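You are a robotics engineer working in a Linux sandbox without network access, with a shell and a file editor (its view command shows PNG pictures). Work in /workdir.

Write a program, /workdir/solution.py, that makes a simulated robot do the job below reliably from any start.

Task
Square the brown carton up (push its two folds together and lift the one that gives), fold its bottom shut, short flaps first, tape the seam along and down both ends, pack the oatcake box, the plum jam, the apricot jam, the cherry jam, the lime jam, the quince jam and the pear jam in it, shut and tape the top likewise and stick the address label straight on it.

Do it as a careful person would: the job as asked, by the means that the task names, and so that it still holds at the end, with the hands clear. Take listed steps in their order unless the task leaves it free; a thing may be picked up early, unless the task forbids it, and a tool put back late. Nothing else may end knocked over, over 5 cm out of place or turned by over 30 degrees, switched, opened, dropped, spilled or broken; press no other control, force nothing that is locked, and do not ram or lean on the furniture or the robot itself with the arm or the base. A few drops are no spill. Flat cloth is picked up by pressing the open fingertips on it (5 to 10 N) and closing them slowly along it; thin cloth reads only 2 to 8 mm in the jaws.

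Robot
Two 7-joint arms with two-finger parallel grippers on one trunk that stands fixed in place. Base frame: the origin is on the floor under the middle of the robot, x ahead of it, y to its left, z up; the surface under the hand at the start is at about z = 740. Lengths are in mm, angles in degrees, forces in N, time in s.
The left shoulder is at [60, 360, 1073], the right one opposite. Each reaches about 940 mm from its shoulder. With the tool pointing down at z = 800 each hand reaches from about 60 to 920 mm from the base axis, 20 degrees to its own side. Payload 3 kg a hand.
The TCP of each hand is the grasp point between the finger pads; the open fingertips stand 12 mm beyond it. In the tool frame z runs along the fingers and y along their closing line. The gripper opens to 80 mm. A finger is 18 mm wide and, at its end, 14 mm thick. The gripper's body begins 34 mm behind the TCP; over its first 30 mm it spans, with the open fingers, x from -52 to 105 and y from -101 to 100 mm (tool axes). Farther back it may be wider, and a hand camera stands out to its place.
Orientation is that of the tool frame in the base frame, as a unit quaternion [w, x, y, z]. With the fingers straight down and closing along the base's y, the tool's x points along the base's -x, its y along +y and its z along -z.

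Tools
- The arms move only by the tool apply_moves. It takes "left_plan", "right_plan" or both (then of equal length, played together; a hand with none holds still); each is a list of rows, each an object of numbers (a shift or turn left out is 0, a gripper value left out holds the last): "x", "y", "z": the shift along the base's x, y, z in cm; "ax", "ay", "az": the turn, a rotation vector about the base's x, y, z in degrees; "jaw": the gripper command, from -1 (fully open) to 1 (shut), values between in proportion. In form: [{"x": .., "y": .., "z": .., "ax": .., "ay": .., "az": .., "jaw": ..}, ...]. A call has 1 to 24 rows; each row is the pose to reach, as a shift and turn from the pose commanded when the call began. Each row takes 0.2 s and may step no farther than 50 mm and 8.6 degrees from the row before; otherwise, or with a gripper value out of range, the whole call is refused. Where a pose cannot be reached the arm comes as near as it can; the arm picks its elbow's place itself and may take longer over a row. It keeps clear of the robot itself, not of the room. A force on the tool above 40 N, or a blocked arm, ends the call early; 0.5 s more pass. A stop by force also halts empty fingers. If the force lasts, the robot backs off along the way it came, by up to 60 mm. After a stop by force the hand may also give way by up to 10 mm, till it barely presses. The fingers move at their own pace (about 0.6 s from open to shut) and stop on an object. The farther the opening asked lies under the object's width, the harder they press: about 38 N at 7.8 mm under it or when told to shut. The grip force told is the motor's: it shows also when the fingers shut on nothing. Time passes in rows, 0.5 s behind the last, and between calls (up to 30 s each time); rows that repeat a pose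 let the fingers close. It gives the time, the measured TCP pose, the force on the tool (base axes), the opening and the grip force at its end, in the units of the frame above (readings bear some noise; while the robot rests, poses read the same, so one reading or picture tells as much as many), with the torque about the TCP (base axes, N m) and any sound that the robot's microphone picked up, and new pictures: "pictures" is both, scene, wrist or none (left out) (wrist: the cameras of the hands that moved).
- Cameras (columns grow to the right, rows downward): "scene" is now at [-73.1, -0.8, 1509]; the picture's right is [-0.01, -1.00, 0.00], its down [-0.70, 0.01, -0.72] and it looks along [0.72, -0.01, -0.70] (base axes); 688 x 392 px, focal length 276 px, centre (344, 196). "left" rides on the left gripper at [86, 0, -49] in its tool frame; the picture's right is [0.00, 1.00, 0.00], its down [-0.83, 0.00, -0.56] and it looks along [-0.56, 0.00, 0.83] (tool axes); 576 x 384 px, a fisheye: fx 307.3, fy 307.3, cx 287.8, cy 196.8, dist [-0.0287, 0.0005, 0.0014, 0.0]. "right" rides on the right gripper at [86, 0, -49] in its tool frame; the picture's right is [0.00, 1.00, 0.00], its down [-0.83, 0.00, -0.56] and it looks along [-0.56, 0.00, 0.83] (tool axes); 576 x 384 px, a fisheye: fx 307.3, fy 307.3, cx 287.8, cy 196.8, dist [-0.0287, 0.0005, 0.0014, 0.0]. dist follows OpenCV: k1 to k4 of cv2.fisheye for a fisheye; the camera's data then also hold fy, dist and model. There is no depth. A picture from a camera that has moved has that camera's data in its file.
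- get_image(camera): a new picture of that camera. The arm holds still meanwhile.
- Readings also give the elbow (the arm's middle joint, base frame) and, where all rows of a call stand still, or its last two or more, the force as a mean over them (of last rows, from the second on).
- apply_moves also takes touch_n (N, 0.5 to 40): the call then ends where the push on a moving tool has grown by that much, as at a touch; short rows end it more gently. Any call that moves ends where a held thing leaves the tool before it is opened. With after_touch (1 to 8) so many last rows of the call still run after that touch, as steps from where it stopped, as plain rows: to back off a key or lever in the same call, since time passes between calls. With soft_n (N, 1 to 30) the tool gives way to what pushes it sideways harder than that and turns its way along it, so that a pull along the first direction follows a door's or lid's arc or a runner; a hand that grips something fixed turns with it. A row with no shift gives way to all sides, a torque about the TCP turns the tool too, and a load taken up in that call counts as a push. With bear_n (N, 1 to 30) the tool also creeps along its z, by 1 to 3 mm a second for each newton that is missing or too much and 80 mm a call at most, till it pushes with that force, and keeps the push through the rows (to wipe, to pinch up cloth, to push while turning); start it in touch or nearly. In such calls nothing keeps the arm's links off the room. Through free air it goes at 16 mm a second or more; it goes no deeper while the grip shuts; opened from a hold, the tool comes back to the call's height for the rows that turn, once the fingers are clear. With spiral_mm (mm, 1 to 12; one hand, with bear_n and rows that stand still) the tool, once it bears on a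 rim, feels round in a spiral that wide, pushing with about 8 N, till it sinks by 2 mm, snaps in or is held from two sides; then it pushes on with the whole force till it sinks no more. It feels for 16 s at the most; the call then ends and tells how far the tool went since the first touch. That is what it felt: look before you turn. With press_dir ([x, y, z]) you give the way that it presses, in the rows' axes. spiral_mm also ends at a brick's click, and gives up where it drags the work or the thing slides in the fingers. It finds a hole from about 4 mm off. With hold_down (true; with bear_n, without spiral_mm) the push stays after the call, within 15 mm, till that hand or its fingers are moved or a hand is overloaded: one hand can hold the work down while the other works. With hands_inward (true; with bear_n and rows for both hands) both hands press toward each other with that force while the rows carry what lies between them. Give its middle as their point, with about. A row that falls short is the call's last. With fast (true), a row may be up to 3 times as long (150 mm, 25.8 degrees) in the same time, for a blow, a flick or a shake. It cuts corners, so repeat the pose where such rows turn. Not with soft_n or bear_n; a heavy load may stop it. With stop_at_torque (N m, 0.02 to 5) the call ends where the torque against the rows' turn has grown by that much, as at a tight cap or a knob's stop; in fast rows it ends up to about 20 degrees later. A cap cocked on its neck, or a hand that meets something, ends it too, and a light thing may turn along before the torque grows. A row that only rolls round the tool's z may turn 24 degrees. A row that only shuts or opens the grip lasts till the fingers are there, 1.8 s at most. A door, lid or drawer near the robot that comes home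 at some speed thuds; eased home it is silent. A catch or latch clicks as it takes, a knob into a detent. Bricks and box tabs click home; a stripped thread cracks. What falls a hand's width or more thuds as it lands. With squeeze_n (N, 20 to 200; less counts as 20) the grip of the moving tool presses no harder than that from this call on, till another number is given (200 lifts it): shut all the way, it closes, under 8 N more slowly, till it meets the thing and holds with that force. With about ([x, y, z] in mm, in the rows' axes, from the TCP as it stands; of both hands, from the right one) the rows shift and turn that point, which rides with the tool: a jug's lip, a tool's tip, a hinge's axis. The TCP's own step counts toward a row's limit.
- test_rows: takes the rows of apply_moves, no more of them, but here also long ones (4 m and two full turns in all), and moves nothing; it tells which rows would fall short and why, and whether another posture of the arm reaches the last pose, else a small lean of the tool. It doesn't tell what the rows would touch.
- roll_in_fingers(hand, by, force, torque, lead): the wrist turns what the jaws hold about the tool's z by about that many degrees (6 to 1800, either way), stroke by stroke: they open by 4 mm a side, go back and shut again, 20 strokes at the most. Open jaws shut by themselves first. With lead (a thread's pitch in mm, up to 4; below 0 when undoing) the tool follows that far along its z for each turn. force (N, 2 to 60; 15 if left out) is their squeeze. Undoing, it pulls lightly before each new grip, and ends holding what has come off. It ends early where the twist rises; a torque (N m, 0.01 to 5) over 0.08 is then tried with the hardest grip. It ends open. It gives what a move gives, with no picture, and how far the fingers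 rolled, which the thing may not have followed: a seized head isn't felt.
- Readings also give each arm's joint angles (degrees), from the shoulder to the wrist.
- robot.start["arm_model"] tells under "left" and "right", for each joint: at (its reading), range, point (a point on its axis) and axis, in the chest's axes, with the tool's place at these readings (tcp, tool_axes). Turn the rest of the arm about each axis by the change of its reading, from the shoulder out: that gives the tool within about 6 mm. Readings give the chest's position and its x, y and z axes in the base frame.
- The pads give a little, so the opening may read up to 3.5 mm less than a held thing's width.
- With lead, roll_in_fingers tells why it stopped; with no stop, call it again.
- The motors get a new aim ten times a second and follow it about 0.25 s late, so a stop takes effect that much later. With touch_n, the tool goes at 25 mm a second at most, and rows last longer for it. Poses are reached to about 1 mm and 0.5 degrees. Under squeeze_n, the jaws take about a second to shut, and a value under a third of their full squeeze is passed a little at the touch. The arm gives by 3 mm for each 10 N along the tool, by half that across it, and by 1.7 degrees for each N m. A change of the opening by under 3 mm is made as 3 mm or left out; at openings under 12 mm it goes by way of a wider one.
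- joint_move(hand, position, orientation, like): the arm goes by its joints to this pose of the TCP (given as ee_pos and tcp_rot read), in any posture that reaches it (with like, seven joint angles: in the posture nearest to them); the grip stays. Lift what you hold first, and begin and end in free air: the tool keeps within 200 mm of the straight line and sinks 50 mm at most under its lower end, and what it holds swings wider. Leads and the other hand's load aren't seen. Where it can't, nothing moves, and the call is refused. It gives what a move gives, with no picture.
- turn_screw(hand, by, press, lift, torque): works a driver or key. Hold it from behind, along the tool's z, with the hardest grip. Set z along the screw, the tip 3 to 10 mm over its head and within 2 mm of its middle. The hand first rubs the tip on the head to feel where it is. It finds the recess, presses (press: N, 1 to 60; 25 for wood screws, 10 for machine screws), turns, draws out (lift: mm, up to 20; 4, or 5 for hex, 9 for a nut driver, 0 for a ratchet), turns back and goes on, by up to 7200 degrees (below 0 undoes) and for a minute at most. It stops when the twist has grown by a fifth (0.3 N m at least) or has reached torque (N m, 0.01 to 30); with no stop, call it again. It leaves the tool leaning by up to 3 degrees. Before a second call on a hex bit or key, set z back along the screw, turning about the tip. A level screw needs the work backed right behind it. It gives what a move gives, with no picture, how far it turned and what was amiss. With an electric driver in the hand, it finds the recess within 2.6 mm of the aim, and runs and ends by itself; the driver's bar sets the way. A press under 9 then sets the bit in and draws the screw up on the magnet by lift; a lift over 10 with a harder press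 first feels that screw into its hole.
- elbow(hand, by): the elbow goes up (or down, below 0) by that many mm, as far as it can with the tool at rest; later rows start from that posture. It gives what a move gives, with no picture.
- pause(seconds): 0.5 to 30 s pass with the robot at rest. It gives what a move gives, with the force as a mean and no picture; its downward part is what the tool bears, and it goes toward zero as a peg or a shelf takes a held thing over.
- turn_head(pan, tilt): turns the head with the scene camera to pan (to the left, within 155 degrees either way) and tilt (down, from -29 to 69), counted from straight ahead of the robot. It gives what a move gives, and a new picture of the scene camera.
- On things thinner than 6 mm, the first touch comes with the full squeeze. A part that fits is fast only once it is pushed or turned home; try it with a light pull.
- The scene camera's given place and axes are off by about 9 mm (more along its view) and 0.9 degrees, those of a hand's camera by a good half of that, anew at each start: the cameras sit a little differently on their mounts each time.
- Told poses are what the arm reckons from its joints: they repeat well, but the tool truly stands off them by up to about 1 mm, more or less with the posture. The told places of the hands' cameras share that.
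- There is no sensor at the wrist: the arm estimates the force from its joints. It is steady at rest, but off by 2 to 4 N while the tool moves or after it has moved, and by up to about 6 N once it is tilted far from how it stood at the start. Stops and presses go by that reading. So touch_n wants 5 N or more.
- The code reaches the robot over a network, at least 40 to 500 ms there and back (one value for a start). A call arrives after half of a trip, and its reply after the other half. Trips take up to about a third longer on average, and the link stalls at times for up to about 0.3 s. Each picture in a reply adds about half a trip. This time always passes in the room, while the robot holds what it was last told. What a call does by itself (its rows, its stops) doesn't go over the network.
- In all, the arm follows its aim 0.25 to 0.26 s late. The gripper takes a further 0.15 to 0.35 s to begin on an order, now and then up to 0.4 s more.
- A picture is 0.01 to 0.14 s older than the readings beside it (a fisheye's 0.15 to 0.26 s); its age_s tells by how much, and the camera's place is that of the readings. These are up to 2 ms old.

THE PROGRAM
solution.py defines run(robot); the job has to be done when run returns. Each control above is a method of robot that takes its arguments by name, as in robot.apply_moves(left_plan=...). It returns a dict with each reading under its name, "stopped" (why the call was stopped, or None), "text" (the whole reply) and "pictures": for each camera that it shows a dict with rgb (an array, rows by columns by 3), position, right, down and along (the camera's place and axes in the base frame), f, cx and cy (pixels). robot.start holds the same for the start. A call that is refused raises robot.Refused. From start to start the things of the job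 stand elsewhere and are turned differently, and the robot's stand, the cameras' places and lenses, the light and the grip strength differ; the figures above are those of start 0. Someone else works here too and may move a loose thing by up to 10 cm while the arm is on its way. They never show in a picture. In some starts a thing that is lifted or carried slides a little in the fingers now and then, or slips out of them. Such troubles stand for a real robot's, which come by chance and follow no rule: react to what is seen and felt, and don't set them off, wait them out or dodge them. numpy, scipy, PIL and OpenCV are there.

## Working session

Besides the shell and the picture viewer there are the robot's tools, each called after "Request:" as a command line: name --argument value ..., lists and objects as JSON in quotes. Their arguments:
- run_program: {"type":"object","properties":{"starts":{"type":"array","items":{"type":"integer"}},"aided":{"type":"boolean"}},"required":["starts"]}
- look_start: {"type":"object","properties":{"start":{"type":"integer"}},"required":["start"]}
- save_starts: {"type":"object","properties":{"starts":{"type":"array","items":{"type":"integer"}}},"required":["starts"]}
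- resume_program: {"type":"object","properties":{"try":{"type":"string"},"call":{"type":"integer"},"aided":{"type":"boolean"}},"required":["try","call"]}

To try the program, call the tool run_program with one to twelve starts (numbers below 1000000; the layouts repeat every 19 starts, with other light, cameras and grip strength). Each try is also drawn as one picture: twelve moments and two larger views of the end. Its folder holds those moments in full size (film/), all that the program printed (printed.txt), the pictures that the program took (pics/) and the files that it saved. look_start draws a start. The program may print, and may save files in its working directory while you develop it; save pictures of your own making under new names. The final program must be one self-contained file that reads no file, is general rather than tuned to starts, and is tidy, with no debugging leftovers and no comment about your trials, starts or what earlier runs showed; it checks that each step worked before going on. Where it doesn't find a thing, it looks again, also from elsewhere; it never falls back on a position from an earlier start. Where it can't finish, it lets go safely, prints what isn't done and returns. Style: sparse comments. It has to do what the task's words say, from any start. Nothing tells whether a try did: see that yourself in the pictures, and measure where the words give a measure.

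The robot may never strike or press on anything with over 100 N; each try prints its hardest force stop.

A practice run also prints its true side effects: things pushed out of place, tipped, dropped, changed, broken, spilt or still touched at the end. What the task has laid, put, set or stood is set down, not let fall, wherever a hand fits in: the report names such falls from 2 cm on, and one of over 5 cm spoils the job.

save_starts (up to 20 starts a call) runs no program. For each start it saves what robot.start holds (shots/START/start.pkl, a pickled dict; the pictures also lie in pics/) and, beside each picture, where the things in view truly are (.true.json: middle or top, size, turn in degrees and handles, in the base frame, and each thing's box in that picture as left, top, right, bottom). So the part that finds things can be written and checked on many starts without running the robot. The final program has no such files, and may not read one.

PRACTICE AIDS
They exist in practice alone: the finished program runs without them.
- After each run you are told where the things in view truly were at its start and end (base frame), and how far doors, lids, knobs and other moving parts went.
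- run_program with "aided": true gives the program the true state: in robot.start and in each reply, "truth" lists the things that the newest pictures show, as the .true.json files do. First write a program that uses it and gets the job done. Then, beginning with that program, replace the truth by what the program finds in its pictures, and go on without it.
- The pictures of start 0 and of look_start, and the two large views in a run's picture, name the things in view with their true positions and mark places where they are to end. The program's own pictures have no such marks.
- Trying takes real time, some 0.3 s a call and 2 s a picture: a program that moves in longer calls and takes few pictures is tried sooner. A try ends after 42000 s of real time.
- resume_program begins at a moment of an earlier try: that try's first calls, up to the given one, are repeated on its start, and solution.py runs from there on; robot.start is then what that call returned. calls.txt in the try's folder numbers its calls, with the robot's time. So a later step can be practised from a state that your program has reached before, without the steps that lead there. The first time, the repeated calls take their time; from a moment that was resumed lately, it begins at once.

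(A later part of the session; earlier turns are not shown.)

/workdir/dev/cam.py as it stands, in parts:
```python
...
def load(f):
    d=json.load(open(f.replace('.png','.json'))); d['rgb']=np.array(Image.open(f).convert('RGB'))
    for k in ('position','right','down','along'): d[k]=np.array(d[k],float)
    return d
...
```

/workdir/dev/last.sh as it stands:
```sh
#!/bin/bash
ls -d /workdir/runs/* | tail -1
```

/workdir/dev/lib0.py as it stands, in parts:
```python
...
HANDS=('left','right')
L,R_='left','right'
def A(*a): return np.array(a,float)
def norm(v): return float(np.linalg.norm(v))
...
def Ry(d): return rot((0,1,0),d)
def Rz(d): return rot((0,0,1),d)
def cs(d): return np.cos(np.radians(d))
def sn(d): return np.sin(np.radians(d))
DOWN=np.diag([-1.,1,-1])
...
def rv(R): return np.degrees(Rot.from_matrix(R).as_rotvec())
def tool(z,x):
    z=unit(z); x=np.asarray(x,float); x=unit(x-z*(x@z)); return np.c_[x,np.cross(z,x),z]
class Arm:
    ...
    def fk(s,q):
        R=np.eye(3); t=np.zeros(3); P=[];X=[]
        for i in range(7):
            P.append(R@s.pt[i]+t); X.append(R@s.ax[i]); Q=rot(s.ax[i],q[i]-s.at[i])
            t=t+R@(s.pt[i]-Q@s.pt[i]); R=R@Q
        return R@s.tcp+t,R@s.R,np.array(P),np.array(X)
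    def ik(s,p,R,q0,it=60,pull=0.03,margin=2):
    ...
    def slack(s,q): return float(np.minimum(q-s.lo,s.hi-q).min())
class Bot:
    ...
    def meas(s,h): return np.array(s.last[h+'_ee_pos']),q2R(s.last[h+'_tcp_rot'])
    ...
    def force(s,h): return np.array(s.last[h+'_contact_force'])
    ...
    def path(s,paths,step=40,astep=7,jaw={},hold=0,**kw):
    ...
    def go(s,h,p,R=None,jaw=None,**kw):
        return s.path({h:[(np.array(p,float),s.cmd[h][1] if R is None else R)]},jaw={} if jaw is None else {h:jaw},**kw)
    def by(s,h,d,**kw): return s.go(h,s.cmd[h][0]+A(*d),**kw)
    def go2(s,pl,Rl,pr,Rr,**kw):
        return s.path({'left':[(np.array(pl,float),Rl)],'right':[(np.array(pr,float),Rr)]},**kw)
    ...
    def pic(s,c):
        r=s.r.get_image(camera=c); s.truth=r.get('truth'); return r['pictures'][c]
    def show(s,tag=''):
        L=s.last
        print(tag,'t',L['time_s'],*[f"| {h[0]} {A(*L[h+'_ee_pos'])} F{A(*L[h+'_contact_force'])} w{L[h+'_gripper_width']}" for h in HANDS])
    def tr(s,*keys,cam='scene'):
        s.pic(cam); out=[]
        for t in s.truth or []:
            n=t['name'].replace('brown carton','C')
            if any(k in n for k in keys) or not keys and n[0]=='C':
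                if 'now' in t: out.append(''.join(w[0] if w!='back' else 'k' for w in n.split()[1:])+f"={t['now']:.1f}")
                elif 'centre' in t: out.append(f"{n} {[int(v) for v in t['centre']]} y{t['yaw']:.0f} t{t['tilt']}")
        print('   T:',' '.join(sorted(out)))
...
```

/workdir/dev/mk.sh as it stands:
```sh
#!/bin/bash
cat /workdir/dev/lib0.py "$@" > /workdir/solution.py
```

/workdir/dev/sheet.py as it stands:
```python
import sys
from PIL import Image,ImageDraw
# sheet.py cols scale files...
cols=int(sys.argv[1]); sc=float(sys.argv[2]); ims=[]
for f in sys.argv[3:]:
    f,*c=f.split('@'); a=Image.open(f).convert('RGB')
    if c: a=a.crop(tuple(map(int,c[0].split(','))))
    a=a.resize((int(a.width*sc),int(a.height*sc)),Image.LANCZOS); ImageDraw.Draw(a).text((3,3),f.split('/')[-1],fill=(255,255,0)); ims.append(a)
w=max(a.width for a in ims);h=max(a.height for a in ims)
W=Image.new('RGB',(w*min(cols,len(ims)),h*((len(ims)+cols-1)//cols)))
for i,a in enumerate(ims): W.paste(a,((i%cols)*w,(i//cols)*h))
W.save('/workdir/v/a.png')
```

Request:
resume_program --try "009_start0" --call 45 --aided true

```text
start 0: the program ran to its end; ended at 132 s after 48 calls; force stops 1, the hardest at 40 N; side effects: none; picture: runs/011_start0/film.png
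truly, at the start (base frame, mm): oatcake box middle [719.0, 250.0, 770.0], turned 57.0 degrees; brown carton inside top [675.0, 70.0, 828.0], turned -90.0 degrees; plum jam middle [765.0, 368.0, 772.0], turned 77.0 degrees; apricot jam middle [563.0, 234.0, 772.0], turned 22.0 degrees; cherry jam middle [625.0, 432.0, 772.0], turned -41.0 degrees; lime jam middle [599.0, -341.0, 772.0], turned 100.0 degrees; quince jam middle [593.0, -466.0, 772.0], turned -20.0 degrees; pear jam middle [690.0, -287.0, 772.0], turned -75.0 degrees; address label middle [845.0, 295.0, 815.0], turned -90.0 degrees; brown carton back bottom flap middle [626.0, -100.0, 752.0], turned to 0.0 degrees (shut 90.0, open 0.0); brown carton back wall middle [720.0, -100.0, 752.0], turned to 178.0 degrees (shut 90.0, open 0.0); brown carton back top flap middle [814.0, -100.0, 752.0], turned to 0.0 degrees (shut 90.0, open 0.0); blue tape gun middle [834.0, -371.0, 769.0], turned 10.0 degrees; brown carton left bottom flap middle [630.0, 105.0, 749.0], turned to 0.0 degrees (shut 90.0, open 0.0); brown carton left wall middle [720.0, 105.0, 749.0], turned to 2.0 degrees (shut 90.0, open 0.0); brown carton front bottom flap middle [626.0, 70.0, 742.0], turned to 0.0 degrees (shut 90.0, open 0.0)
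truly, at the end (base frame, mm): brown carton middle [720.0, 52.0, 742.0], turned -91.0 degrees; oatcake box middle [730.0, 480.0, 770.0], turned 90.0 degrees; brown carton inside top [676.0, 53.0, 828.0], turned -91.0 degrees; plum jam middle [765.0, 368.0, 772.0], turned 77.0 degrees; apricot jam middle [570.0, 350.0, 772.0], turned -69.0 degrees; cherry jam middle [625.0, 432.0, 772.0], turned -41.0 degrees; lime jam middle [599.0, -341.0, 772.0], turned 100.0 degrees; quince jam middle [593.0, -466.0, 772.0], turned -20.0 degrees; pear jam middle [660.0, -519.0, 772.0], turned 15.0 degrees; address label middle [845.0, 295.0, 815.0], turned -90.0 degrees; brown carton back wall middle [719.0, -96.0, 828.0], turned to 150.9 degrees (shut 90.0, open 0.0); brown carton right wall middle [718.0, -143.0, 783.0], turned to 29.1 degrees (shut 90.0, open 0.0); brown carton back bottom flap middle [625.0, -95.0, 828.0], turned to 0.1 degrees (shut 90.0, open 0.0); brown carton back top flap middle [813.0, -97.0, 828.0], turned to 0.1 degrees (shut 90.0, open 0.0); brown carton right bottom flap middle [628.0, -142.0, 783.0], turned to -0.1 degrees (shut 90.0, open 0.0); brown carton right top flap middle [808.0, -144.0, 783.0], turned to -0.1 degrees (shut 90.0, open 0.0)
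truly, parts that move: brown carton back bottom flap turns from 90 (shut) to 0 (open) degrees: 0 at the start, 0 to 0.1 on the way, 0.1 at the end; brown carton back wall turns from 90 (shut) to 0 (open) degrees: 178 at the start, 88.2 to 178 on the way, 150.9 at the end; brown carton back top flap turns from 90 (shut) to 0 (open) degrees: 0 at the start, 0 to 0.1 on the way, 0.1 at the end; brown carton left bottom flap turns from 90 (shut) to 0 (open) degrees: 0 at the start, 0 to 0 on the way, 0 at the end; brown carton left wall turns from 90 (shut) to 0 (open) degrees: 2 at the start, 2 to 94.6 on the way, 29.1 at the end; brown carton front bottom flap turns from 90 (shut) to 0 (open) degrees: 0 at the start, 0 to 0 on the way, 0 at the end; brown carton right wall turns from 90 (shut) to 0 (open) degrees: 2 at the start, 2 to 94.6 on the way, 29.1 at the end; brown carton left top flap turns from 90 (shut) to 0 (open) degrees: 0 at the start, 0 to 0 on the way, 0 at the end
50 [-208.3  878.5] [-5.1  0.6] [51.5] [('l', [43.0, 877.0]), ('r', [-91.0, 743.0]), ('b', [-197.0, 877.0])]
60 [-199.8  895.8] [-7.6  3.3] [62.2] [('l', [52.0, 896.0]), ('r', [-107.0, 743.0]), ('b', [-188.0, 893.0])]
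70 [-190.2  908.1] [-5.6  5.1] [72.1] [('l', [61.0, 910.0]), ('r', [-123.0, 743.0]), ('b', [-179.0, 904.0])]
80 [-179.4  916.4] [-4.6  4.5] [82.8] [('l', [71.0, 921.0]), ('r', [-141.0, 743.0]), ('b', [-168.0, 911.0])]
88 [-173.1  919.5] [-6.5  7.6] [91.2] [('l', [77.0, 923.0]), ('r', [-160.0, 743.0]), ('b', [-162.0, 913.0])]
('s', 20) [-173.   919.4] [-6.1 12.1] [91.5] [('l', [78.0, 923.0]), ('r', [-160.0, 743.0]), ('b', [-162.0, 913.0])]
('s', 24) [-172.1  919.1] [-6.5 18.7] [91.9] [('l', [78.0, 923.0]), ('r', [-160.0, 743.0]), ('b', [-161.0, 913.0])]
('s', 28) [-171.5  918.3] [-7.  22.8] [92.5] [('l', [80.0, 923.0]), ('r', [-161.0, 743.0])]
('s', 32) [-169.5  917.1] [-5.1 26.8] [94.6] [('l', [83.0, 923.0]), ('r', [-164.0, 743.0])]
  note: stopped in row 2 (right hand): the force on the tool passed its limit at 40 N (the readings are from after the stop); the commanded pose is now the measured one
left away [-169.2  915.4] [-2.6  2.4] [91.1] [('r', [-158.0, 743.0]), ('b', [-155.0, 913.0])]
[ 22.3  44.2   4.3  77.4 -38.1  80.5 -50.3]
  off right [ 1.1  4.3 11.7] 1.2 [ 24.9  47.7   4.8  71.3 -37.4  84.  -49.6]
100 [-134.2  915.5] [-2.1  0.3] [35.7] [('b', [-214.0, 843.0]), ('r', [-76.0, 743.0])]
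110 [-110.   896.2] [-2.6  0.3] [35.7] [('b', [-214.0, 843.0]), ('r', [-76.0, 743.0])]
120 [-82.7 883.4] [-2.5  0.7] [35.7] [('b', [-214.0, 843.0]), ('r', [-76.0, 743.0])]
130 [-58.5 865.8] [-2.   1.6] [35.7] [('b', [-214.0, 843.0]), ('r', [-76.0, 743.0])]
140 [-37.7 845.7] [-2.4  0.8] [29.1] [('b', [-216.0, 826.0]), ('r', [-68.0, 743.0]), ('l', [24.0, 827.0])]
130 [-64.4 877.5] [-1.7 -0.2] [29.1] [('b', [-216.0, 826.0]), ('r', [-68.0, 743.0])]
120 [-89.2 894.5] [-1.3 -0.1] [29.1] [('b', [-216.0, 826.0]), ('r', [-68.0, 743.0])]
110 [-115.9  907.1] [-1.4 -0.3] [29.1] [('b', [-216.0, 826.0]), ('r', [-68.0, 743.0])]
100 [-144.8  914.5] [-0.9  0.6] [29.1] [('b', [-216.0, 826.0]), ('r', [-68.0, 743.0])]
rel [-203.6  974.6] [-2.4  0.6] [29.1] [('b', [-216.0, 826.0]), ('r', [-68.0, 743.0])]
later [-203.6  974.6] [-2.4  0.6] [29.1] [('b', [-216.0, 826.0]), ('r', [-68.0, 743.0])]
   T: C [720, 52, 742] y-91 t0 kbf=0.1 ktf=0.1 kw=150.9 rbf=-0.1 rtf=-0.1 rw=29.1
```

```bash
cd /workdir; sed -n 52,62p runs/011_start0/calls.txt | tr '\n' ';'; cat > dev/e1.py <<'EOF'
def st(b,tag):
    b.pic('scene'); w=[round(t['now'] if 'back' not in t['name'] else 180-t['now'],1) for t in b.truth if 'wall' in t['name']]
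    c=[(t['name'][13],t['pivot'][1:]) for t in b.truth if 'wall' in t['name']]
    print(tag,b.meas(R_)[0][1:],b.force(R_)[1:],w[:1],c)
def run(robot):
    b=Bot(robot); st(b,'start')
    b.by(R_,(0,0,-4))
    b.by(L,(0,30,10)); st(b,'left off'); b.by(L,(-100,120,100)); st(b,'left away')
    p0=b.meas(R_)[0]-A(0,-170*cs(90),170*sn(90))
    for th in (100,110,120,130,140,150):
        b.go(R_,p0+A(0,-170*cs(th),170*sn(th)-3),step=6); st(b,th)
    for th in (140,130,120,110,100):
        b.go(R_,p0+A(0,-170*cs(th)-6,170*sn(th)+10),step=6); st(b,th)
    b.by(R_,(0,-60,60)); st(b,'rel'); robot.pause(seconds=20); st(b,'later'); b.tr()
EOF
dev/mk.sh dev/e1.py
```

```text
52 76.5 s apply_moves;53 76.7 s get_image;54 78.2 s apply_moves;55 78.4 s get_image;56 79.4 s apply_moves;57 80.3 s apply_moves;58 80.5 s get_image;59 81.4 s apply_moves;60 82.3 s apply_moves;61 82.5 s get_image;62 83.5 s apply_moves;
```

Request:
resume_program --try "011_start0" --call 58 --aided true

```text
start 0: the program ran to its end; ended at 130 s after 33 calls; force stops 1, the hardest at 47 N; side effects: none; picture: runs/012_start0/film.png
truly, at the start (base frame, mm): oatcake box middle [719.0, 250.0, 770.0], turned 57.0 degrees; brown carton inside top [675.0, 70.0, 828.0], turned -90.0 degrees; plum jam middle [765.0, 368.0, 772.0], turned 77.0 degrees; apricot jam middle [563.0, 234.0, 772.0], turned 22.0 degrees; cherry jam middle [625.0, 432.0, 772.0], turned -41.0 degrees; lime jam middle [599.0, -341.0, 772.0], turned 100.0 degrees; quince jam middle [593.0, -466.0, 772.0], turned -20.0 degrees; pear jam middle [690.0, -287.0, 772.0], turned -75.0 degrees; address label middle [845.0, 295.0, 815.0], turned -90.0 degrees; brown carton back bottom flap middle [626.0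, -100.0, 752.0], turned to 0.0 degrees (shut 90.0, open 0.0); brown carton back wall middle [720.0, -100.0, 752.0], turned to 178.0 degrees (shut 90.0, open 0.0); brown carton back top flap middle [814.0, -100.0, 752.0], turned to 0.0 degrees (shut 90.0, open 0.0); blue tape gun middle [834.0, -371.0, 769.0], turned 10.0 degrees; brown carton left bottom flap middle [630.0, 105.0, 749.0], turned to 0.0 degrees (shut 90.0, open 0.0); brown carton left wall middle [720.0, 105.0, 749.0], turned to 2.0 degrees (shut 90.0, open 0.0); brown carton front bottom flap middle [626.0, 70.0, 742.0], turned to 0.0 degrees (shut 90.0, open 0.0)
truly, at the end (base frame, mm): brown carton middle [716.0, -28.0, 742.0], turned -90.0 degrees; oatcake box middle [730.0, 480.0, 770.0], turned 90.0 degrees; apricot jam middle [570.0, 350.0, 772.0], turned -69.0 degrees; cherry jam middle [625.0, 432.0, 772.0], turned -41.0 degrees; lime jam middle [599.0, -341.0, 772.0], turned 100.0 degrees; quince jam middle [593.0, -466.0, 772.0], turned -20.0 degrees; pear jam middle [660.0, -519.0, 772.0], turned 15.0 degrees; address label middle [845.0, 295.0, 815.0], turned -90.0 degrees; brown carton left bottom flap middle [627.0, 96.0, 829.0], turned to 0.0 degrees (shut 90.0, open 0.0); brown carton right wall middle [715.0, -149.0, 829.0], turned to 90.4 degrees (shut 90.0, open 0.0); brown carton left wall middle [717.0, 95.0, 829.0], turned to 90.4 degrees (shut 90.0, open 0.0); brown carton right top flap middle [805.0, -150.0, 829.0], turned to -0.1 degrees (shut 90.0, open 0.0); brown carton right bottom flap middle [625.0, -148.0, 829.0], turned to -0.1 degrees (shut 90.0, open 0.0); brown carton back wall middle [716.0, -26.0, 915.0], turned to 89.6 degrees (shut 90.0, open 0.0); brown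 carton back top flap middle [810.0, -27.0, 915.0], turned to 0.1 degrees (shut 90.0, open 0.0); brown carton back bottom flap middle [622.0, -25.0, 915.0], turned to 0.1 degrees (shut 90.0, open 0.0)
truly, parts that move: brown carton back bottom flap turns from 90 (shut) to 0 (open) degrees: 0 at the start, 0 to 0.1 on the way, 0.1 at the end; brown carton back wall turns from 90 (shut) to 0 (open) degrees: 178 at the start, 45 to 178 on the way, 89.6 at the end; brown carton back top flap turns from 90 (shut) to 0 (open) degrees: 0 at the start, 0 to 0.1 on the way, 0.1 at the end; brown carton left bottom flap turns from 90 (shut) to 0 (open) degrees: 0 at the start, 0 to 0 on the way, 0 at the end; brown carton left wall turns from 90 (shut) to 0 (open) degrees: 2 at the start, 2 to 135 on the way, 90.4 at the end; brown carton front bottom flap turns from 90 (shut) to 0 (open) degrees: 0 at the start, 0 to 0 on the way, 0 at the end; brown carton right wall turns from 90 (shut) to 0 (open) degrees: 42.3 at the start, 42.3 to 135 on the way, 90.4 at the end; brown carton right bottom flap turns from 90 (shut) to 0 (open) degrees: -0.1 at the start, -0.1 to -0.1 on the way, -0.1 at the end
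start [-172.8  919.3] [-6.  12.8] [91.5] [('l', [78.0, 923.0]), ('r', [-160.0, 743.0]), ('b', [-162.0, 913.0])]
  off left [-1.3 -4.6  1. ] 0.6 [-15.5  57.2  35.   95.7   8.8  29.8 -93.1]
left off [-171.2  915.6] [-3.2 13.8] [90.2] [('l', [84.0, 914.0]), ('r', [-157.0, 743.0]), ('b', [-156.0, 913.0])]
left away [-170.6  915.4] [-2.5 13.9] [90.0] [('r', [-157.0, 743.0]), ('b', [-156.0, 913.0])]
100 [-136.4  912.5] [-1.5 18.8] [101.7] [('r', [-157.0, 743.0]), ('b', [-122.0, 910.0]), ('l', [118.0, 910.0])]
110 [-106.4  904. ] [ 2.2 15.3] [112.2] [('r', [-157.0, 743.0]), ('b', [-92.0, 901.0]), ('l', [148.0, 901.0])]
120 [-83.8 883.2] [-1.8  4. ] [127.0] [('r', [-172.0, 743.0]), ('b', [-70.0, 879.0]), ('l', [170.0, 879.0])]
130 [-59.9 866.5] [-3.2  3.7] [135.0] [('r', [-163.0, 743.0]), ('b', [-43.0, 864.0]), ('l', [197.0, 864.0])]
140 [-39.4 863.4] [-13.5  36.1] [135.0] [('r', [-140.0, 743.0]), ('b', [-19.0, 864.0]), ('l', [221.0, 864.0])]
  note: stopped in row 2 (right hand): the force on the tool passed its limit at 47 N (the readings are from after the stop); the commanded pose is now the measured one
150 [-37.  864.1] [-1.6  7.1] [135.0] [('r', [-137.0, 743.0]), ('b', [-16.0, 864.0]), ('l', [224.0, 864.0])]
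140 [-46.5 864. ] [1. 5.] [135.0] [('r', [-146.0, 743.0]), ('b', [-26.0, 864.0]), ('l', [214.0, 864.0])]
130 [-68.2 883.7] [-1.4  1.2] [125.1] [('r', [-148.0, 743.0]), ('b', [-50.0, 883.0]), ('l', [190.0, 883.0])]
120 [-93.2 900.3] [-1.4  0.7] [114.3] [('r', [-148.0, 743.0]), ('b', [-77.0, 898.0]), ('l', [163.0, 899.0])]
110 [-120.2  912.5] [-1.3  0.9] [103.8] [('r', [-148.0, 743.0]), ('b', [-107.0, 909.0]), ('l', [133.0, 909.0])]
100 [-148.7  920.2] [-1.3  0. ] [93.1] [('r', [-148.0, 743.0]), ('b', [-138.0, 913.0]), ('l', [102.0, 913.0])]
rel [-208.1  980.3] [-2.  0.] [90.4] [('r', [-148.0, 743.0]), ('l', [94.0, 914.0]), ('b', [-146.0, 913.0])]
later [-208.1  980.3] [-2.  0.] [90.4] [('r', [-148.0, 743.0]), ('l', [94.0, 914.0]), ('b', [-146.0, 913.0])]
   T: C [716, -28, 742] y-90 t0 kbf=0.1 ktf=0.1 kw=89.6 lbf=0.0 lw=90.4 rbf=-0.1 rtf=-0.1 rw=90.4
```

```bash
cd /workdir/dev; cat > kin.py <<'EOF'
from lib0 import *
import pickle
S=pickle.load(open('/workdir/shots/0/start.pkl','rb'))
ARM={h:Arm(S['arm_model'][h],A(*S['chest position'])) for h in HANDS}
Q0={h:A(*S[h+'_joint angles']) for h in HANDS}
def follow(h,q,poses,verbose=True,**k):
    a=ARM[h]; p0,R0=a.fk(q)[:2]; worst=0
    for p,R in poses:
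        w=rv(R@R0.T); n=int(max(norm(p-p0)/40,norm(w)/8))+1; e=0
        for i in range(1,n+1):
            q,e1=a.ik(p0+(p-p0)*i/n,Rot.from_rotvec(np.radians(w)*i/n).as_matrix()@R0,q,it=12,**k); e=max(e,e1)
        P=a.fk(q)[2]; worst=max(worst,e)
        if verbose: print(h[0],q.round(),'err %.0f slack %.0f'%(e,a.slack(q)),'elbow',P[3].round(),'wrist',P[5].round())
        p0,R0=p,R
    return q,worst
EOF
python3 -c "
from kin import *
h=L
for cam,t in ((1,25),(-1,35)):
  for a0 in (-45,-65):
    print(cam,t,a0)
    ps=[(A(660,250,1000),Rz(90*cam)@DOWN)]
    for a,z in ((a0,850),(a0+45,930),(a0+90,885)):
        R=Ry(a)@tool((0,-cs(t),-sn(t)),(0,0,cam)); ps.append((A(660,135,z),R))
    follow(h,Q0[h],ps)
"
```

```text
1 25 -45
l [ 11.  15.  -1. 110.   0.  55. 100.] err 0 slack 19 elbow [ 217.  330. 1358.] wrist [ 573.  266. 1207.]
l [-19.  40.  30. 115.  94.  47. -21.] err 0 slack 59 elbow [ 319.  405. 1267.] wrist [568. 288. 987.]
l [-15.  32.  25. 110.  68.  58.  48.] err 0 slack 64 elbow [ 290.  387. 1303.] wrist [ 595.  298. 1071.]
l [-11.  47.  18.  93.  57.  79.  92.] err 0 slack 27 elbow [ 343.  387. 1233.] wrist [ 658.  324. 1007.]
1 25 -65
l [ 11.  15.  -1. 110.   0.  55. 100.] err 0 slack 19 elbow [ 217.  330. 1358.] wrist [ 573.  266. 1207.]
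l [-22.  43.  32. 116. 102.  51. -48.] err 0 slack 56 elbow [ 323.  420. 1257.] wrist [560. 298. 969.]
l [-19.  30.  31. 115.  77.  50.  23.] err 0 slack 59 elbow [ 281.  393. 1311.] wrist [ 573.  288. 1070.]
l [-14.  42.  23. 101.  59.  67.  73.] err 0 slack 46 elbow [ 328.  393. 1257.] wrist [ 631.  311. 1021.]
-1 35 -45
l [  4.  15.   6. 110.  -2.  55. -78.] err 0 slack 64 elbow [ 218.  339. 1358.] wrist [ 574.  268. 1207.]
l [ -26.   41.   41.  116.  100.   31. -207.] err 0 slack 2 elbow [ 314.  421. 1269.] wrist [ 559.  260. 1008.]
l [ -19.   30.   32.  112.   56.   49. -123.] err 0 slack 62 elbow [ 283.  390. 1310.] wrist [ 586.  277. 1088.]
l [-14.  49.  24.  89.  43.  79. -81.] err 0 slack 50 elbow [ 347.  395. 1224.] wrist [ 674.  313. 1022.]
-1 35 -65
l [  4.  15.   6. 110.  -2.  55. -78.] err 0 slack 64 elbow [ 218.  339. 1358.] wrist [ 574.  268. 1207.]
l [ -59.   97.   73.  127.    7.  -14. -179.] err 0 slack 2 elbow [ 289.  584. 1011.] wrist [487. 254. 930.]
l [ -49.   50.   68.  122.   33.   18. -130.] err 0 slack 49 elbow [ 290.  506. 1254.] wrist [ 540.  272. 1062.]
l [-32.  50.  47. 101.  28.  56. -90.] err 0 slack 49 elbow [ 329.  456. 1231.] wrist [ 630.  305. 1029.]
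```

```bash
cd /workdir; tail -2 runs/012_start0/calls.txt | tr '\n' ';'; cat > dev/turn.py <<'EOF'
def grips(c,a,off,half,t=25,a0=-65):
    out=[]
    for s in (1,-1):
        R=Ry(a+a0)@tool((0,-s*cs(t),-sn(t)),(0,0,1))
        out+=[c+Ry(a)@A(off[0],s*half,off[1])-R@A(9,0,12),R]
    return out
def turn(b,c,c2,off,a0=-65):
    g=lambda c,a,half:grips(c,a,off,half,a0=a0)
    J={L:-.25,R_:-.25}
    b.go2(*g(c+A(0,0,130),0,170),jaw=J); b.go2(*g(c,0,150)); b.go2(*g(c,0,126),step=10); b.go2(*g(c,0,120),step=3); b.show('squeeze')
    m=(c+c2)/2; m[2]=918
    W=[g(A(c[0],c[1],895),0,120)]+[g(A(*(c+(c2-c)*a/90)[:2],905+15*sn(2*a)),a,120) for a in range(10,91,10)]
    b.path({L:[w[:2] for w in W],R_:[w[2:] for w in W]},step=15,astep=4); b.show('turned'); b.tr()
    b.go2(*g(c2+A(0,0,8),90,120),step=10); b.go2(*g(c2,90,120),step=3); b.show('down')
    b.go2(*g(c2,90,130),step=3); b.go2(*g(c2,90,180)); b.tr()
    b.go2(*g(c2+A(0,0,130),90,220))
EOF
cat > dev/e1.py <<'EOF'
def run(robot):
    b=Bot(robot)
    b.go2((620,250,1030),DOWN,(620,-280,1030),DOWN)
    b.go2((620,250,1030),Rz(60)@DOWN,(620,-280,1030),Rz(-60)@DOWN)
    turn(b,A(716,-27,828.5),A(660,-15,876),(-10,25))
    b.tr()
EOF
dev/mk.sh dev/turn.py dev/e1.py
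```

```text
90 129.9 s get_image;91 130.2 s get_image;
```

Request:
resume_program --try "012_start0" --call 91 --aided true

```text
start 0: the program ran to its end; ended at 161 s after 16 calls; force stops 1, the hardest at 47 N; side effects: none; picture: runs/013_start0/film.png
truly, at the start (base frame, mm): oatcake box middle [719.0, 250.0, 770.0], turned 57.0 degrees; brown carton inside top [675.0, 70.0, 828.0], turned -90.0 degrees; plum jam middle [765.0, 368.0, 772.0], turned 77.0 degrees; apricot jam middle [563.0, 234.0, 772.0], turned 22.0 degrees; cherry jam middle [625.0, 432.0, 772.0], turned -41.0 degrees; lime jam middle [599.0, -341.0, 772.0], turned 100.0 degrees; quince jam middle [593.0, -466.0, 772.0], turned -20.0 degrees; pear jam middle [690.0, -287.0, 772.0], turned -75.0 degrees; address label middle [845.0, 295.0, 815.0], turned -90.0 degrees; brown carton back bottom flap middle [626.0, -100.0, 752.0], turned to 0.0 degrees (shut 90.0, open 0.0); brown carton back wall middle [720.0, -100.0, 752.0], turned to 178.0 degrees (shut 90.0, open 0.0); brown carton back top flap middle [814.0, -100.0, 752.0], turned to 0.0 degrees (shut 90.0, open 0.0); blue tape gun middle [834.0, -371.0, 769.0], turned 10.0 degrees; brown carton left bottom flap middle [630.0, 105.0, 749.0], turned to 0.0 degrees (shut 90.0, open 0.0); brown carton left wall middle [720.0, 105.0, 749.0], turned to 2.0 degrees (shut 90.0, open 0.0); brown carton front bottom flap middle [626.0, 70.0, 742.0], turned to 0.0 degrees (shut 90.0, open 0.0)
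truly, at the end (base frame, mm): brown carton middle [677.0, -16.0, 742.0], turned -90.0 degrees; oatcake box middle [730.0, 480.0, 770.0], turned 90.0 degrees; plum jam middle [765.0, 368.0, 772.0], turned 77.0 degrees; apricot jam middle [570.0, 350.0, 772.0], turned -69.0 degrees; cherry jam middle [625.0, 432.0, 772.0], turned -41.0 degrees; lime jam middle [599.0, -341.0, 772.0], turned 100.0 degrees; quince jam middle [593.0, -466.0, 772.0], turned -20.0 degrees; pear jam middle [660.0, -519.0, 772.0], turned 15.0 degrees; address label middle [845.0, 295.0, 815.0], turned -90.0 degrees; brown carton right wall middle [678.0, -137.0, 829.0], turned to 90.5 degrees (shut 90.0, open 0.0); brown carton left wall middle [676.0, 106.0, 829.0], turned to 90.5 degrees (shut 90.0, open 0.0); brown carton left top flap middle [766.0, 107.0, 829.0], turned to 0.1 degrees (shut 90.0, open 0.0); brown carton right top flap middle [768.0, -137.0, 829.0], turned to -0.1 degrees (shut 90.0, open 0.0); brown carton right bottom flap middle [588.0, -138.0, 829.0], turned to -0.1 degrees (shut 90.0, open 0.0); brown carton left bottom flap middle [586.0, 106.0, 829.0], turned to 0.0 degrees (shut 90.0, open 0.0); brown carton back wall middle [677.0, -15.0, 915.0], turned to 89.5 degrees (shut 90.0, open 0.0)
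truly, parts that move: brown carton back bottom flap turns from 90 (shut) to 0 (open) degrees: 0 at the start, 0 to 0.1 on the way, 0.1 at the end; brown carton back wall turns from 90 (shut) to 0 (open) degrees: 178 at the start, 45 to 178 on the way, 89.5 at the end; brown carton back top flap turns from 90 (shut) to 0 (open) degrees: 0 at the start, 0 to 0.2 on the way, 0.2 at the end; brown carton left bottom flap turns from 90 (shut) to 0 (open) degrees: 0 at the start, 0 to 0 on the way, 0 at the end; brown carton left wall turns from 90 (shut) to 0 (open) degrees: 2 at the start, 2 to 135 on the way, 90.5 at the end; brown carton front bottom flap turns from 90 (shut) to 0 (open) degrees: 0 at the start, 0 to 0 on the way, 0 at the end; brown carton right wall turns from 90 (shut) to 0 (open) degrees: 91.5 at the start, 87.9 to 135 on the way, 90.5 at the end; brown carton right bottom flap turns from 90 (shut) to 0 (open) degrees: -0.1 at the start, -0.1 to -0.1 on the way, -0.1 at the end
squeeze t 144.9 | l [708.4 111.9 852. ] F[ 3.8  5.3 -1.7] w50.9 | r [ 709.4 -165.5  853.3] F[ 0.  -5.5 -1.1] w51.2
turned t 152.6 | l [682.6 122.8 911. ] F[ 1.8  4.8 -2. ] w50.9 | r [ 684.2 -152.9  912.1] F[ 0.6 -5.1 -1.5] w51.2
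   T: C [676, -16, 742] y-89 t0 kw=89.9 lbf=0.0 ltf=0.1 lw=90.1 rbf=-0.1 rtf=-0.1 rw=90.1
down t 156.0 | l [683.3 123.1 882.4] F[ 2.7  6.7 -3.8] w50.9 | r [ 684.1 -153.8  883.6] F[ 2.  -5.1 -1.9] w48.6
   T: C [677, -16, 742] y-90 t0 ktf=0.2 kw=89.5 lbf=0.0 ltf=0.1 lw=90.5 rbf=-0.1 rtf=-0.1 rw=90.5
   T: C [677, -16, 742] y-90 t0 kw=89.5 lbf=0.0 ltf=0.1 lw=90.5 rbf=-0.1 rtf=-0.1 rw=90.5
```

```bash
cd /workdir; R=$(dev/last.sh); tail -1 $R/calls.txt; python3 dev/sheet.py 3 1.5 $(for f in $(ls $R/pics/*scene.png | tail -3); do echo $f@170,20,520,260; done)
```

```text
107 160.8 s get_image
```

View /workdir/v/a.png

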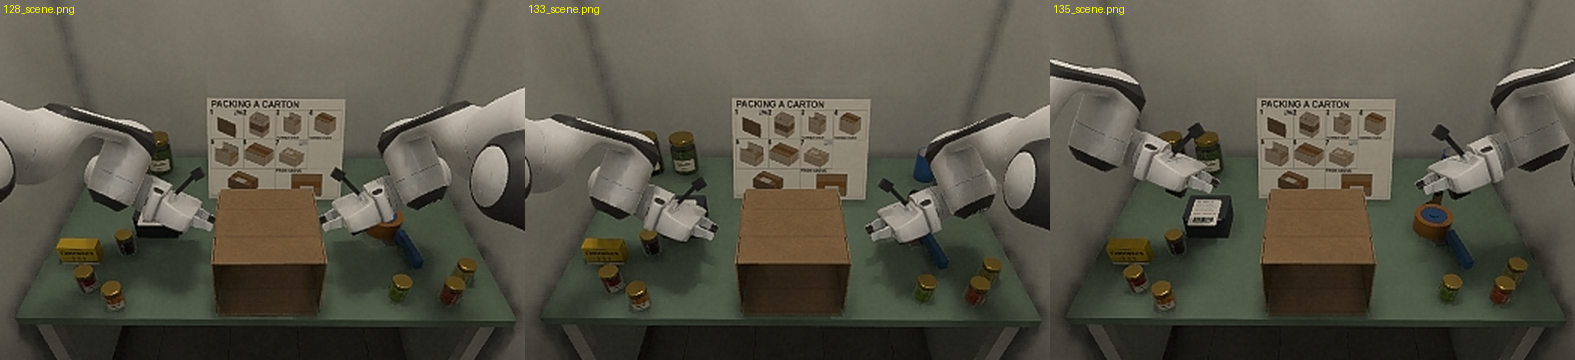

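```bash
cd /workdir; sed -n 92,100p runs/013_start0/calls.txt | tr '\n' ';'; cat > dev/e1.py <<'EOF'
def run(robot):
    b=Bot(robot); b.tr('C')
    c=A(716,-27,828.5); g=lambda c,a,half:grips(c,a,(-10,25),half)
    b.go2(*g(c,0,126),step=5)
    for half in (120,117,114):
        b.go2(*g(c,0,half),step=3); b.show(half)
        for dz in (20,50):
            b.go2(*g(c+A(0,0,dz),0,half),step=10,hold=3); b.show(dz); b.pic('scene'); print([(t['centre'],t.get('axis')) for t in b.truth if 'back wall' in t['name']])
        b.go2(*g(c+A(0,0,2),0,half),step=5); b.go2(*g(c,0,128),step=5)
EOF
dev/mk.sh dev/turn.py dev/e1.py
```

```text
92 133.7 s apply_moves;93 136.9 s apply_moves;94 140.3 s apply_moves;95 142.5 s apply_moves;96 143.8 s apply_moves;97 144.9 s apply_moves;98 149.6 s apply_moves;99 152.6 s apply_moves;100 152.8 s get_image;
```

Request:
resume_program --try "013_start0" --call 96 --aided true

```text
start 0: the program ran to its end; ended at 173 s after 23 calls; force stops 0; side effects: none; picture: runs/014_start0/film.png
truly, at the start (base frame, mm): oatcake box middle [719.0, 250.0, 770.0], turned 57.0 degrees; brown carton inside top [675.0, 70.0, 828.0], turned -90.0 degrees; plum jam middle [765.0, 368.0, 772.0], turned 77.0 degrees; apricot jam middle [563.0, 234.0, 772.0], turned 22.0 degrees; cherry jam middle [625.0, 432.0, 772.0], turned -41.0 degrees; lime jam middle [599.0, -341.0, 772.0], turned 100.0 degrees; quince jam middle [593.0, -466.0, 772.0], turned -20.0 degrees; pear jam middle [690.0, -287.0, 772.0], turned -75.0 degrees; address label middle [845.0, 295.0, 815.0], turned -90.0 degrees; brown carton back bottom flap middle [626.0, -100.0, 752.0], turned to 0.0 degrees (shut 90.0, open 0.0); brown carton back wall middle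 [720.0, -100.0, 752.0], turned to 178.0 degrees (shut 90.0, open 0.0); brown carton back top flap middle [814.0, -100.0, 752.0], turned to 0.0 degrees (shut 90.0, open 0.0); blue tape gun middle [834.0, -371.0, 769.0], turned 10.0 degrees; brown carton left bottom flap middle [630.0, 105.0, 749.0], turned to 0.0 degrees (shut 90.0, open 0.0); brown carton left wall middle [720.0, 105.0, 749.0], turned to 2.0 degrees (shut 90.0, open 0.0); brown carton front bottom flap middle [626.0, 70.0, 742.0], turned to 0.0 degrees (shut 90.0, open 0.0)
truly, at the end (base frame, mm): brown carton middle [715.0, -27.0, 742.0], turned -90.0 degrees; oatcake box middle [730.0, 480.0, 770.0], turned 90.0 degrees; brown carton inside top [670.0, -27.0, 828.0], turned -90.0 degrees; apricot jam middle [570.0, 350.0, 772.0], turned -69.0 degrees; cherry jam middle [625.0, 432.0, 772.0], turned -41.0 degrees; lime jam middle [599.0, -341.0, 772.0], turned 100.0 degrees; quince jam middle [593.0, -466.0, 772.0], turned -20.0 degrees; pear jam middle [660.0, -519.0, 772.0], turned 15.0 degrees; address label middle [845.0, 295.0, 815.0], turned -90.0 degrees; brown carton left wall middle [715.0, 95.0, 829.0], turned to 90.1 degrees (shut 90.0, open 0.0); brown carton right wall middle [714.0, -149.0, 829.0], turned to 90.1 degrees (shut 90.0, open 0.0); brown carton left bottom flap middle [625.0, 96.0, 829.0], turned to 0.0 degrees (shut 90.0, open 0.0); brown carton right bottom flap middle [624.0, -148.0, 829.0], turned to -0.1 degrees (shut 90.0, open 0.0); brown carton right top flap middle [804.0, -149.0, 829.0], turned to -0.1 degrees (shut 90.0, open 0.0); brown carton left top flap middle [805.0, 95.0, 829.0], turned to 0.0 degrees (shut 90.0, open 0.0); brown carton back wall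 middle [715.0, -26.0, 915.0], turned to 89.9 degrees (shut 90.0, open 0.0)
truly, parts that move: brown carton back bottom flap turns from 90 (shut) to 0 (open) degrees: 0 at the start, 0 to 0.1 on the way, 0.1 at the end; brown carton back wall turns from 90 (shut) to 0 (open) degrees: 178 at the start, 89.6 to 178 on the way, 89.9 at the end; brown carton back top flap turns from 90 (shut) to 0 (open) degrees: 0 at the start, 0 to 0.1 on the way, 0.1 at the end; brown carton left bottom flap turns from 90 (shut) to 0 (open) degrees: 0 at the start, 0 to 0 on the way, 0 at the end; brown carton left wall turns from 90 (shut) to 0 (open) degrees: 2 at the start, 2 to 90.4 on the way, 90.1 at the end; brown carton front bottom flap turns from 90 (shut) to 0 (open) degrees: 0 at the start, 0 to 0 on the way, 0 at the end; brown carton right wall turns from 90 (shut) to 0 (open) degrees: 90.4 at the start, 90.1 to 90.4 on the way, 90.1 at the end; brown carton right top flap turns from 90 (shut) to 0 (open) degrees: -0.1 at the start, -0.1 to -0.1 on the way, -0.1 at the end
   T: C [716, -28, 742] y-90 t0 kbf=0.1 kw=89.6 lbf=0.0 ltf=0.0 lw=90.4 rbf=-0.1 rtf=-0.1 rw=90.4
120 t 146.1 | l [709.6 111.6 852.7] F[ 3.4  6.  -2. ] w50.9 | r [ 709.2 -165.5  852.2] F[-0.8 -5.8 -1.9] w51.2
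20 t 147.8 | l [709.7 111.3 870.8] F[ 3.8  6.4 -2.7] w50.9 | r [ 709.  -165.9  870.7] F[ 0.8 -7.3 -3.1] w51.2
[([717.0, -27.0, 934.0], [-1.0, 0.01, 0.0])]
50 t 150.0 | l [709.5 111.3 901.2] F[ 4.4  6.7 -2.8] w50.9 | r [ 708.4 -165.8  900.9] F[ 0.9 -5.9 -3.3] w51.2
[]
117 t 155.5 | l [710.3 111.4 852.3] F[ 3.6  9.6 -0.2] w50.9 | r [ 709.4 -165.6  852.1] F[ -0.6 -10.1  -0.4] w51.2
20 t 157.2 | l [709.8 111.1 870.3] F[ 3.5 10.1 -2.8] w50.9 | r [ 709.7 -165.9  870.9] F[  0.  -10.8  -3.2] w51.2
[([716.0, -27.0, 934.0], [-1.0, 0.0, 0.0])]
50 t 159.3 | l [709.7 111.6 900.9] F[ 3.8  9.5 -4.3] w50.9 | r [ 709.2 -165.4  900.5] F[ 0.5 -9.6 -3.6] w51.2
[]
114 t 165.2 | l [710.3 111.  853. ] F[ 1.7 14.9  1.1] w50.9 | r [ 709.7 -165.6  852.1] F[  0.  -15.1  -0.6] w51.2
20 t 166.9 | l [710.2 111.1 870.9] F[ 2.8 15.1 -3. ] w50.9 | r [ 710.1 -165.6  870.6] F[  0.5 -14.5  -2.5] w51.2
[([716.0, -27.0, 934.0], [-1.0, 0.01, 0.0])]
50 t 169.1 | l [710.2 111.3 901. ] F[ 2.7 17.6 -3.9] w50.9 | r [ 709.5 -165.5  901. ] F[  1.1 -15.6  -4.6] w51.2
[]
```

```bash
cd /workdir; cat > dev/e1.py <<'EOF'
def run(robot):
    b=Bot(robot)
    c=A(715,-27,828.5); c2=A(660,-15,876); g=lambda c,a,half:grips(c,a,(-10,25),half)
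    b.go2(*g(c,0,126),step=5); H=114.5
    b.go2(*g(c,0,H),step=3)
    b.go2(*g(A(c[0],c[1],895),0,H),step=15)
    for a0 in (0,30,60):
        W=[g(A(*(c+(c2-c)*a/90)[:2],905+15*sn(2*a)),a,H) for a in range(a0+10,a0+31,10)]
        b.path({L:[w[:2] for w in W],R_:[w[2:] for w in W]},step=15,astep=4); b.show(a0+30); b.pic('scene'); print([(t['name'][13:17],t['centre'],t.get('axis')) for t in b.truth if 'wall' in t['name']])
    b.go2(*g(c2+A(0,0,8),90,H),step=10); b.go2(*g(c2,90,H),step=3); b.show('down')
    b.go2(*g(c2,90,130),step=3); b.go2(*g(c2,90,180)); b.tr()
    b.go2(*g(c2+A(0,0,130),90,220)); b.tr()
EOF
dev/mk.sh dev/turn.py dev/e1.py
```

```text
(no output)
```

Request:
resume_program --try "013_start0" --call 96 --aided true

```text
start 0: the program ran to its end; ended at 167 s after 16 calls; force stops 2, the hardest at 50 N; side effects: none; picture: runs/015_start0/film.png
truly, at the start (base frame, mm): oatcake box middle [719.0, 250.0, 770.0], turned 57.0 degrees; brown carton inside top [675.0, 70.0, 828.0], turned -90.0 degrees; plum jam middle [765.0, 368.0, 772.0], turned 77.0 degrees; apricot jam middle [563.0, 234.0, 772.0], turned 22.0 degrees; cherry jam middle [625.0, 432.0, 772.0], turned -41.0 degrees; lime jam middle [599.0, -341.0, 772.0], turned 100.0 degrees; quince jam middle [593.0, -466.0, 772.0], turned -20.0 degrees; pear jam middle [690.0, -287.0, 772.0], turned -75.0 degrees; address label middle [845.0, 295.0, 815.0], turned -90.0 degrees; brown carton back bottom flap middle [626.0, -100.0, 752.0], turned to 0.0 degrees (shut 90.0, open 0.0); brown carton back wall middle [720.0, -100.0, 752.0], turned to 178.0 degrees (shut 90.0, open 0.0); brown carton back top flap middle [814.0, -100.0, 752.0], turned to 0.0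 degrees (shut 90.0, open 0.0); blue tape gun middle [834.0, -371.0, 769.0], turned 10.0 degrees; brown carton left bottom flap middle [630.0, 105.0, 749.0], turned to 0.0 degrees (shut 90.0, open 0.0); brown carton left wall middle [720.0, 105.0, 749.0], turned to 2.0 degrees (shut 90.0, open 0.0); brown carton front bottom flap middle [626.0, 70.0, 742.0], turned to 0.0 degrees (shut 90.0, open 0.0)
truly, at the end (base frame, mm): brown carton middle [637.0, -47.0, 742.0], turned -84.0 degrees; oatcake box middle [730.0, 480.0, 770.0], turned 90.0 degrees; plum jam middle [765.0, 368.0, 772.0], turned 77.0 degrees; apricot jam middle [570.0, 350.0, 772.0], turned -69.0 degrees; cherry jam middle [625.0, 432.0, 772.0], turned -41.0 degrees; lime jam middle [599.0, -341.0, 772.0], turned 100.0 degrees; quince jam middle [593.0, -466.0, 772.0], turned -20.0 degrees; pear jam middle [660.0, -519.0, 772.0], turned 15.0 degrees; address label middle [845.0, 295.0, 815.0], turned -90.0 degrees; brown carton right wall middle [649.0, -168.0, 829.0], turned to 90.4 degrees (shut 90.0, open 0.0); brown carton right top flap middle [739.0, -157.0, 829.0], turned to 1.5 degrees (shut 90.0, open 0.0); brown carton back wall middle [637.0, -46.0, 915.0], turned to 89.6 degrees (shut 90.0, open 0.0); brown carton right bottom flap middle [560.0, -177.0, 829.0], turned to -0.1 degrees (shut 90.0, open 0.0); brown carton left top flap middle [714.0, 83.0, 829.0], turned to 1.4 degrees (shut 90.0, open 0.0); brown carton back top flap middle [730.0, -36.0, 915.0], turned to 0.8 degrees (shut 90.0, open 0.0); brown carton left wall middle [625.0, 75.0, 829.0], turned to 90.4 degrees (shut 90.0, open 0.0)
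truly, parts that move: brown carton back bottom flap turns from 90 (shut) to 0 (open) degrees: 0 at the start, 0 to 0.2 on the way, 0.2 at the end; brown carton back wall turns from 90 (shut) to 0 (open) degrees: 178 at the start, 65.7 to 178 on the way, 89.6 at the end; brown carton back top flap turns from 90 (shut) to 0 (open) degrees: 0 at the start, 0 to 1.3 on the way, 0.8 at the end; brown carton left bottom flap turns from 90 (shut) to 0 (open) degrees: 0 at the start, 0 to 0 on the way, 0 at the end; brown carton left wall turns from 90 (shut) to 0 (open) degrees: 2 at the start, 2 to 114.3 on the way, 90.4 at the end; brown carton front bottom flap turns from 90 (shut) to 0 (open) degrees: 0 at the start, 0 to 0 on the way, 0 at the end; brown carton right wall turns from 90 (shut) to 0 (open) degrees: 90.4 at the start, 90.4 to 114.3 on the way, 90.4 at the end; brown carton right bottom flap turns from 90 (shut) to 0 (open) degrees: -0.1 at the start, -0.1 to -0.1 on the way, -0.1 at the end
30 t 150.3 | l [704.6 111.7 942.1] F[ 6.3  9.8 -3.1] w51.2 | r [ 702.5 -156.9  941.1] F[-0.8 -9.  -2.8] w51.5
[('left', [676.0, 88.0, 875.0], [-1.0, 0.01, 0.07]), ('righ', [671.0, -152.0, 836.0], [-1.0, 0.01, 0.07]), ('back', [680.0, -21.0, 942.0], [-1.0, 0.01, 0.07])]
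60 t 153.2 | l [696.8 115.6 936. ] F[ 4.1  8.4 -2.2] w51.2 | r [ 695.4 -153.2  935.7] F[ 0.3 -8.2 -1.7] w51.2
[('left', [658.0, 76.0, 872.0], [-0.96, 0.04, 0.27]), ('righ', [642.0, -166.0, 855.0], [-0.96, 0.04, 0.27]), ('back', [673.0, -17.0, 942.0], [-0.96, 0.04, 0.27])]
90 t 155.9 | l [683.8 117.1 912.6] F[ 2.8  6.5 -3.8] w51.2 | r [ 690.6 -144.5  931.3] F[10.4  0.8 33.4] w50.6
[('left', [628.0, 87.0, 828.0], [-1.0, -0.08, 0.0]), ('righ', [647.0, -155.0, 828.0], [-1.0, -0.08, 0.0]), ('back', [636.0, -22.0, 914.0], [-1.0, -0.08, 0.0])]
  note: stopped in row 2 (right hand): the force on the tool passed its limit at 50 N (the readings are from after the stop); the commanded pose is now the measured one
  note: stopped in row 9 (right hand): the force on the tool passed its limit at 48 N (the readings are from after the stop); the commanded pose is now the measured one
down t 159.6 | l [685.  119.8 901. ] F[ 3.   1.8 -2.8] w50.9 | r [ 693.2 -142.9  930.7] F[ 1.7 -1.   2.9] w50.9
   T: C [637, -47, 742] y-84 t0 ktf=0.8 kw=89.1 lbf=0.0 ltf=1.4 lw=90.9 rbf=-0.1 rtf=1.5 rw=90.9
   T: C [637, -47, 742] y-84 t0 ktf=0.8 kw=89.6 ltf=1.4 lw=90.4 rbf=-0.1 rtf=1.5 rw=90.4
```

```bash
cd /workdir; R=$(dev/last.sh); tail -1 $R/calls.txt; python3 dev/sheet.py 5 1 $(for f in $(ls $R/pics/*scene.png | tail -5); do echo $f@170,20,520,260; done)
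```

```text
112 167.1 s get_image
```

View /workdir/v/a.png

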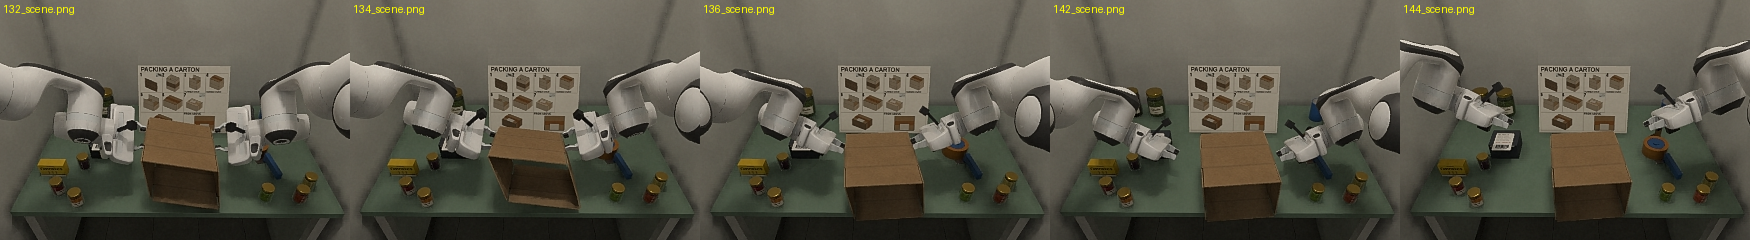

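```bash
cd /workdir; cat > dev/e1.py <<'EOF'
def st(b,tag):
    b.pic('scene'); T={t['name'][13:]:t for t in b.truth if 'wall' in t['name']}
    print(tag,b.meas(L)[0],b.force(L),A(*b.last['left_wrist_torque']).round(2).tolist(),b.meas(R_)[0],b.force(R_),A(*b.last['right_wrist_torque']).round(2).tolist(),[(k[0],[int(v) for v in t['centre']],t['now'],t['axis'][1:]) for k,t in T.items()][:2])
def run(robot):
    b=Bot(robot)
    c=A(715,-27,828.5); g=lambda c,a,half:grips(c,a,(-10,25),half)
    b.go2(*g(c,0,126),step=5); H=114.5
    b.go2(*g(c,0,H),step=3); st(b,'sq')
    for z in (850,875,905):
        b.go2(*g(A(c[0],c[1],z),0,H),step=8); st(b,z)
    for a in (4,8,12,20,30):
        b.go2(*g(A(c[0],c[1],905),a,H),astep=2); st(b,a)
EOF
dev/mk.sh dev/turn.py dev/e1.py
```

```text
(no output)
```

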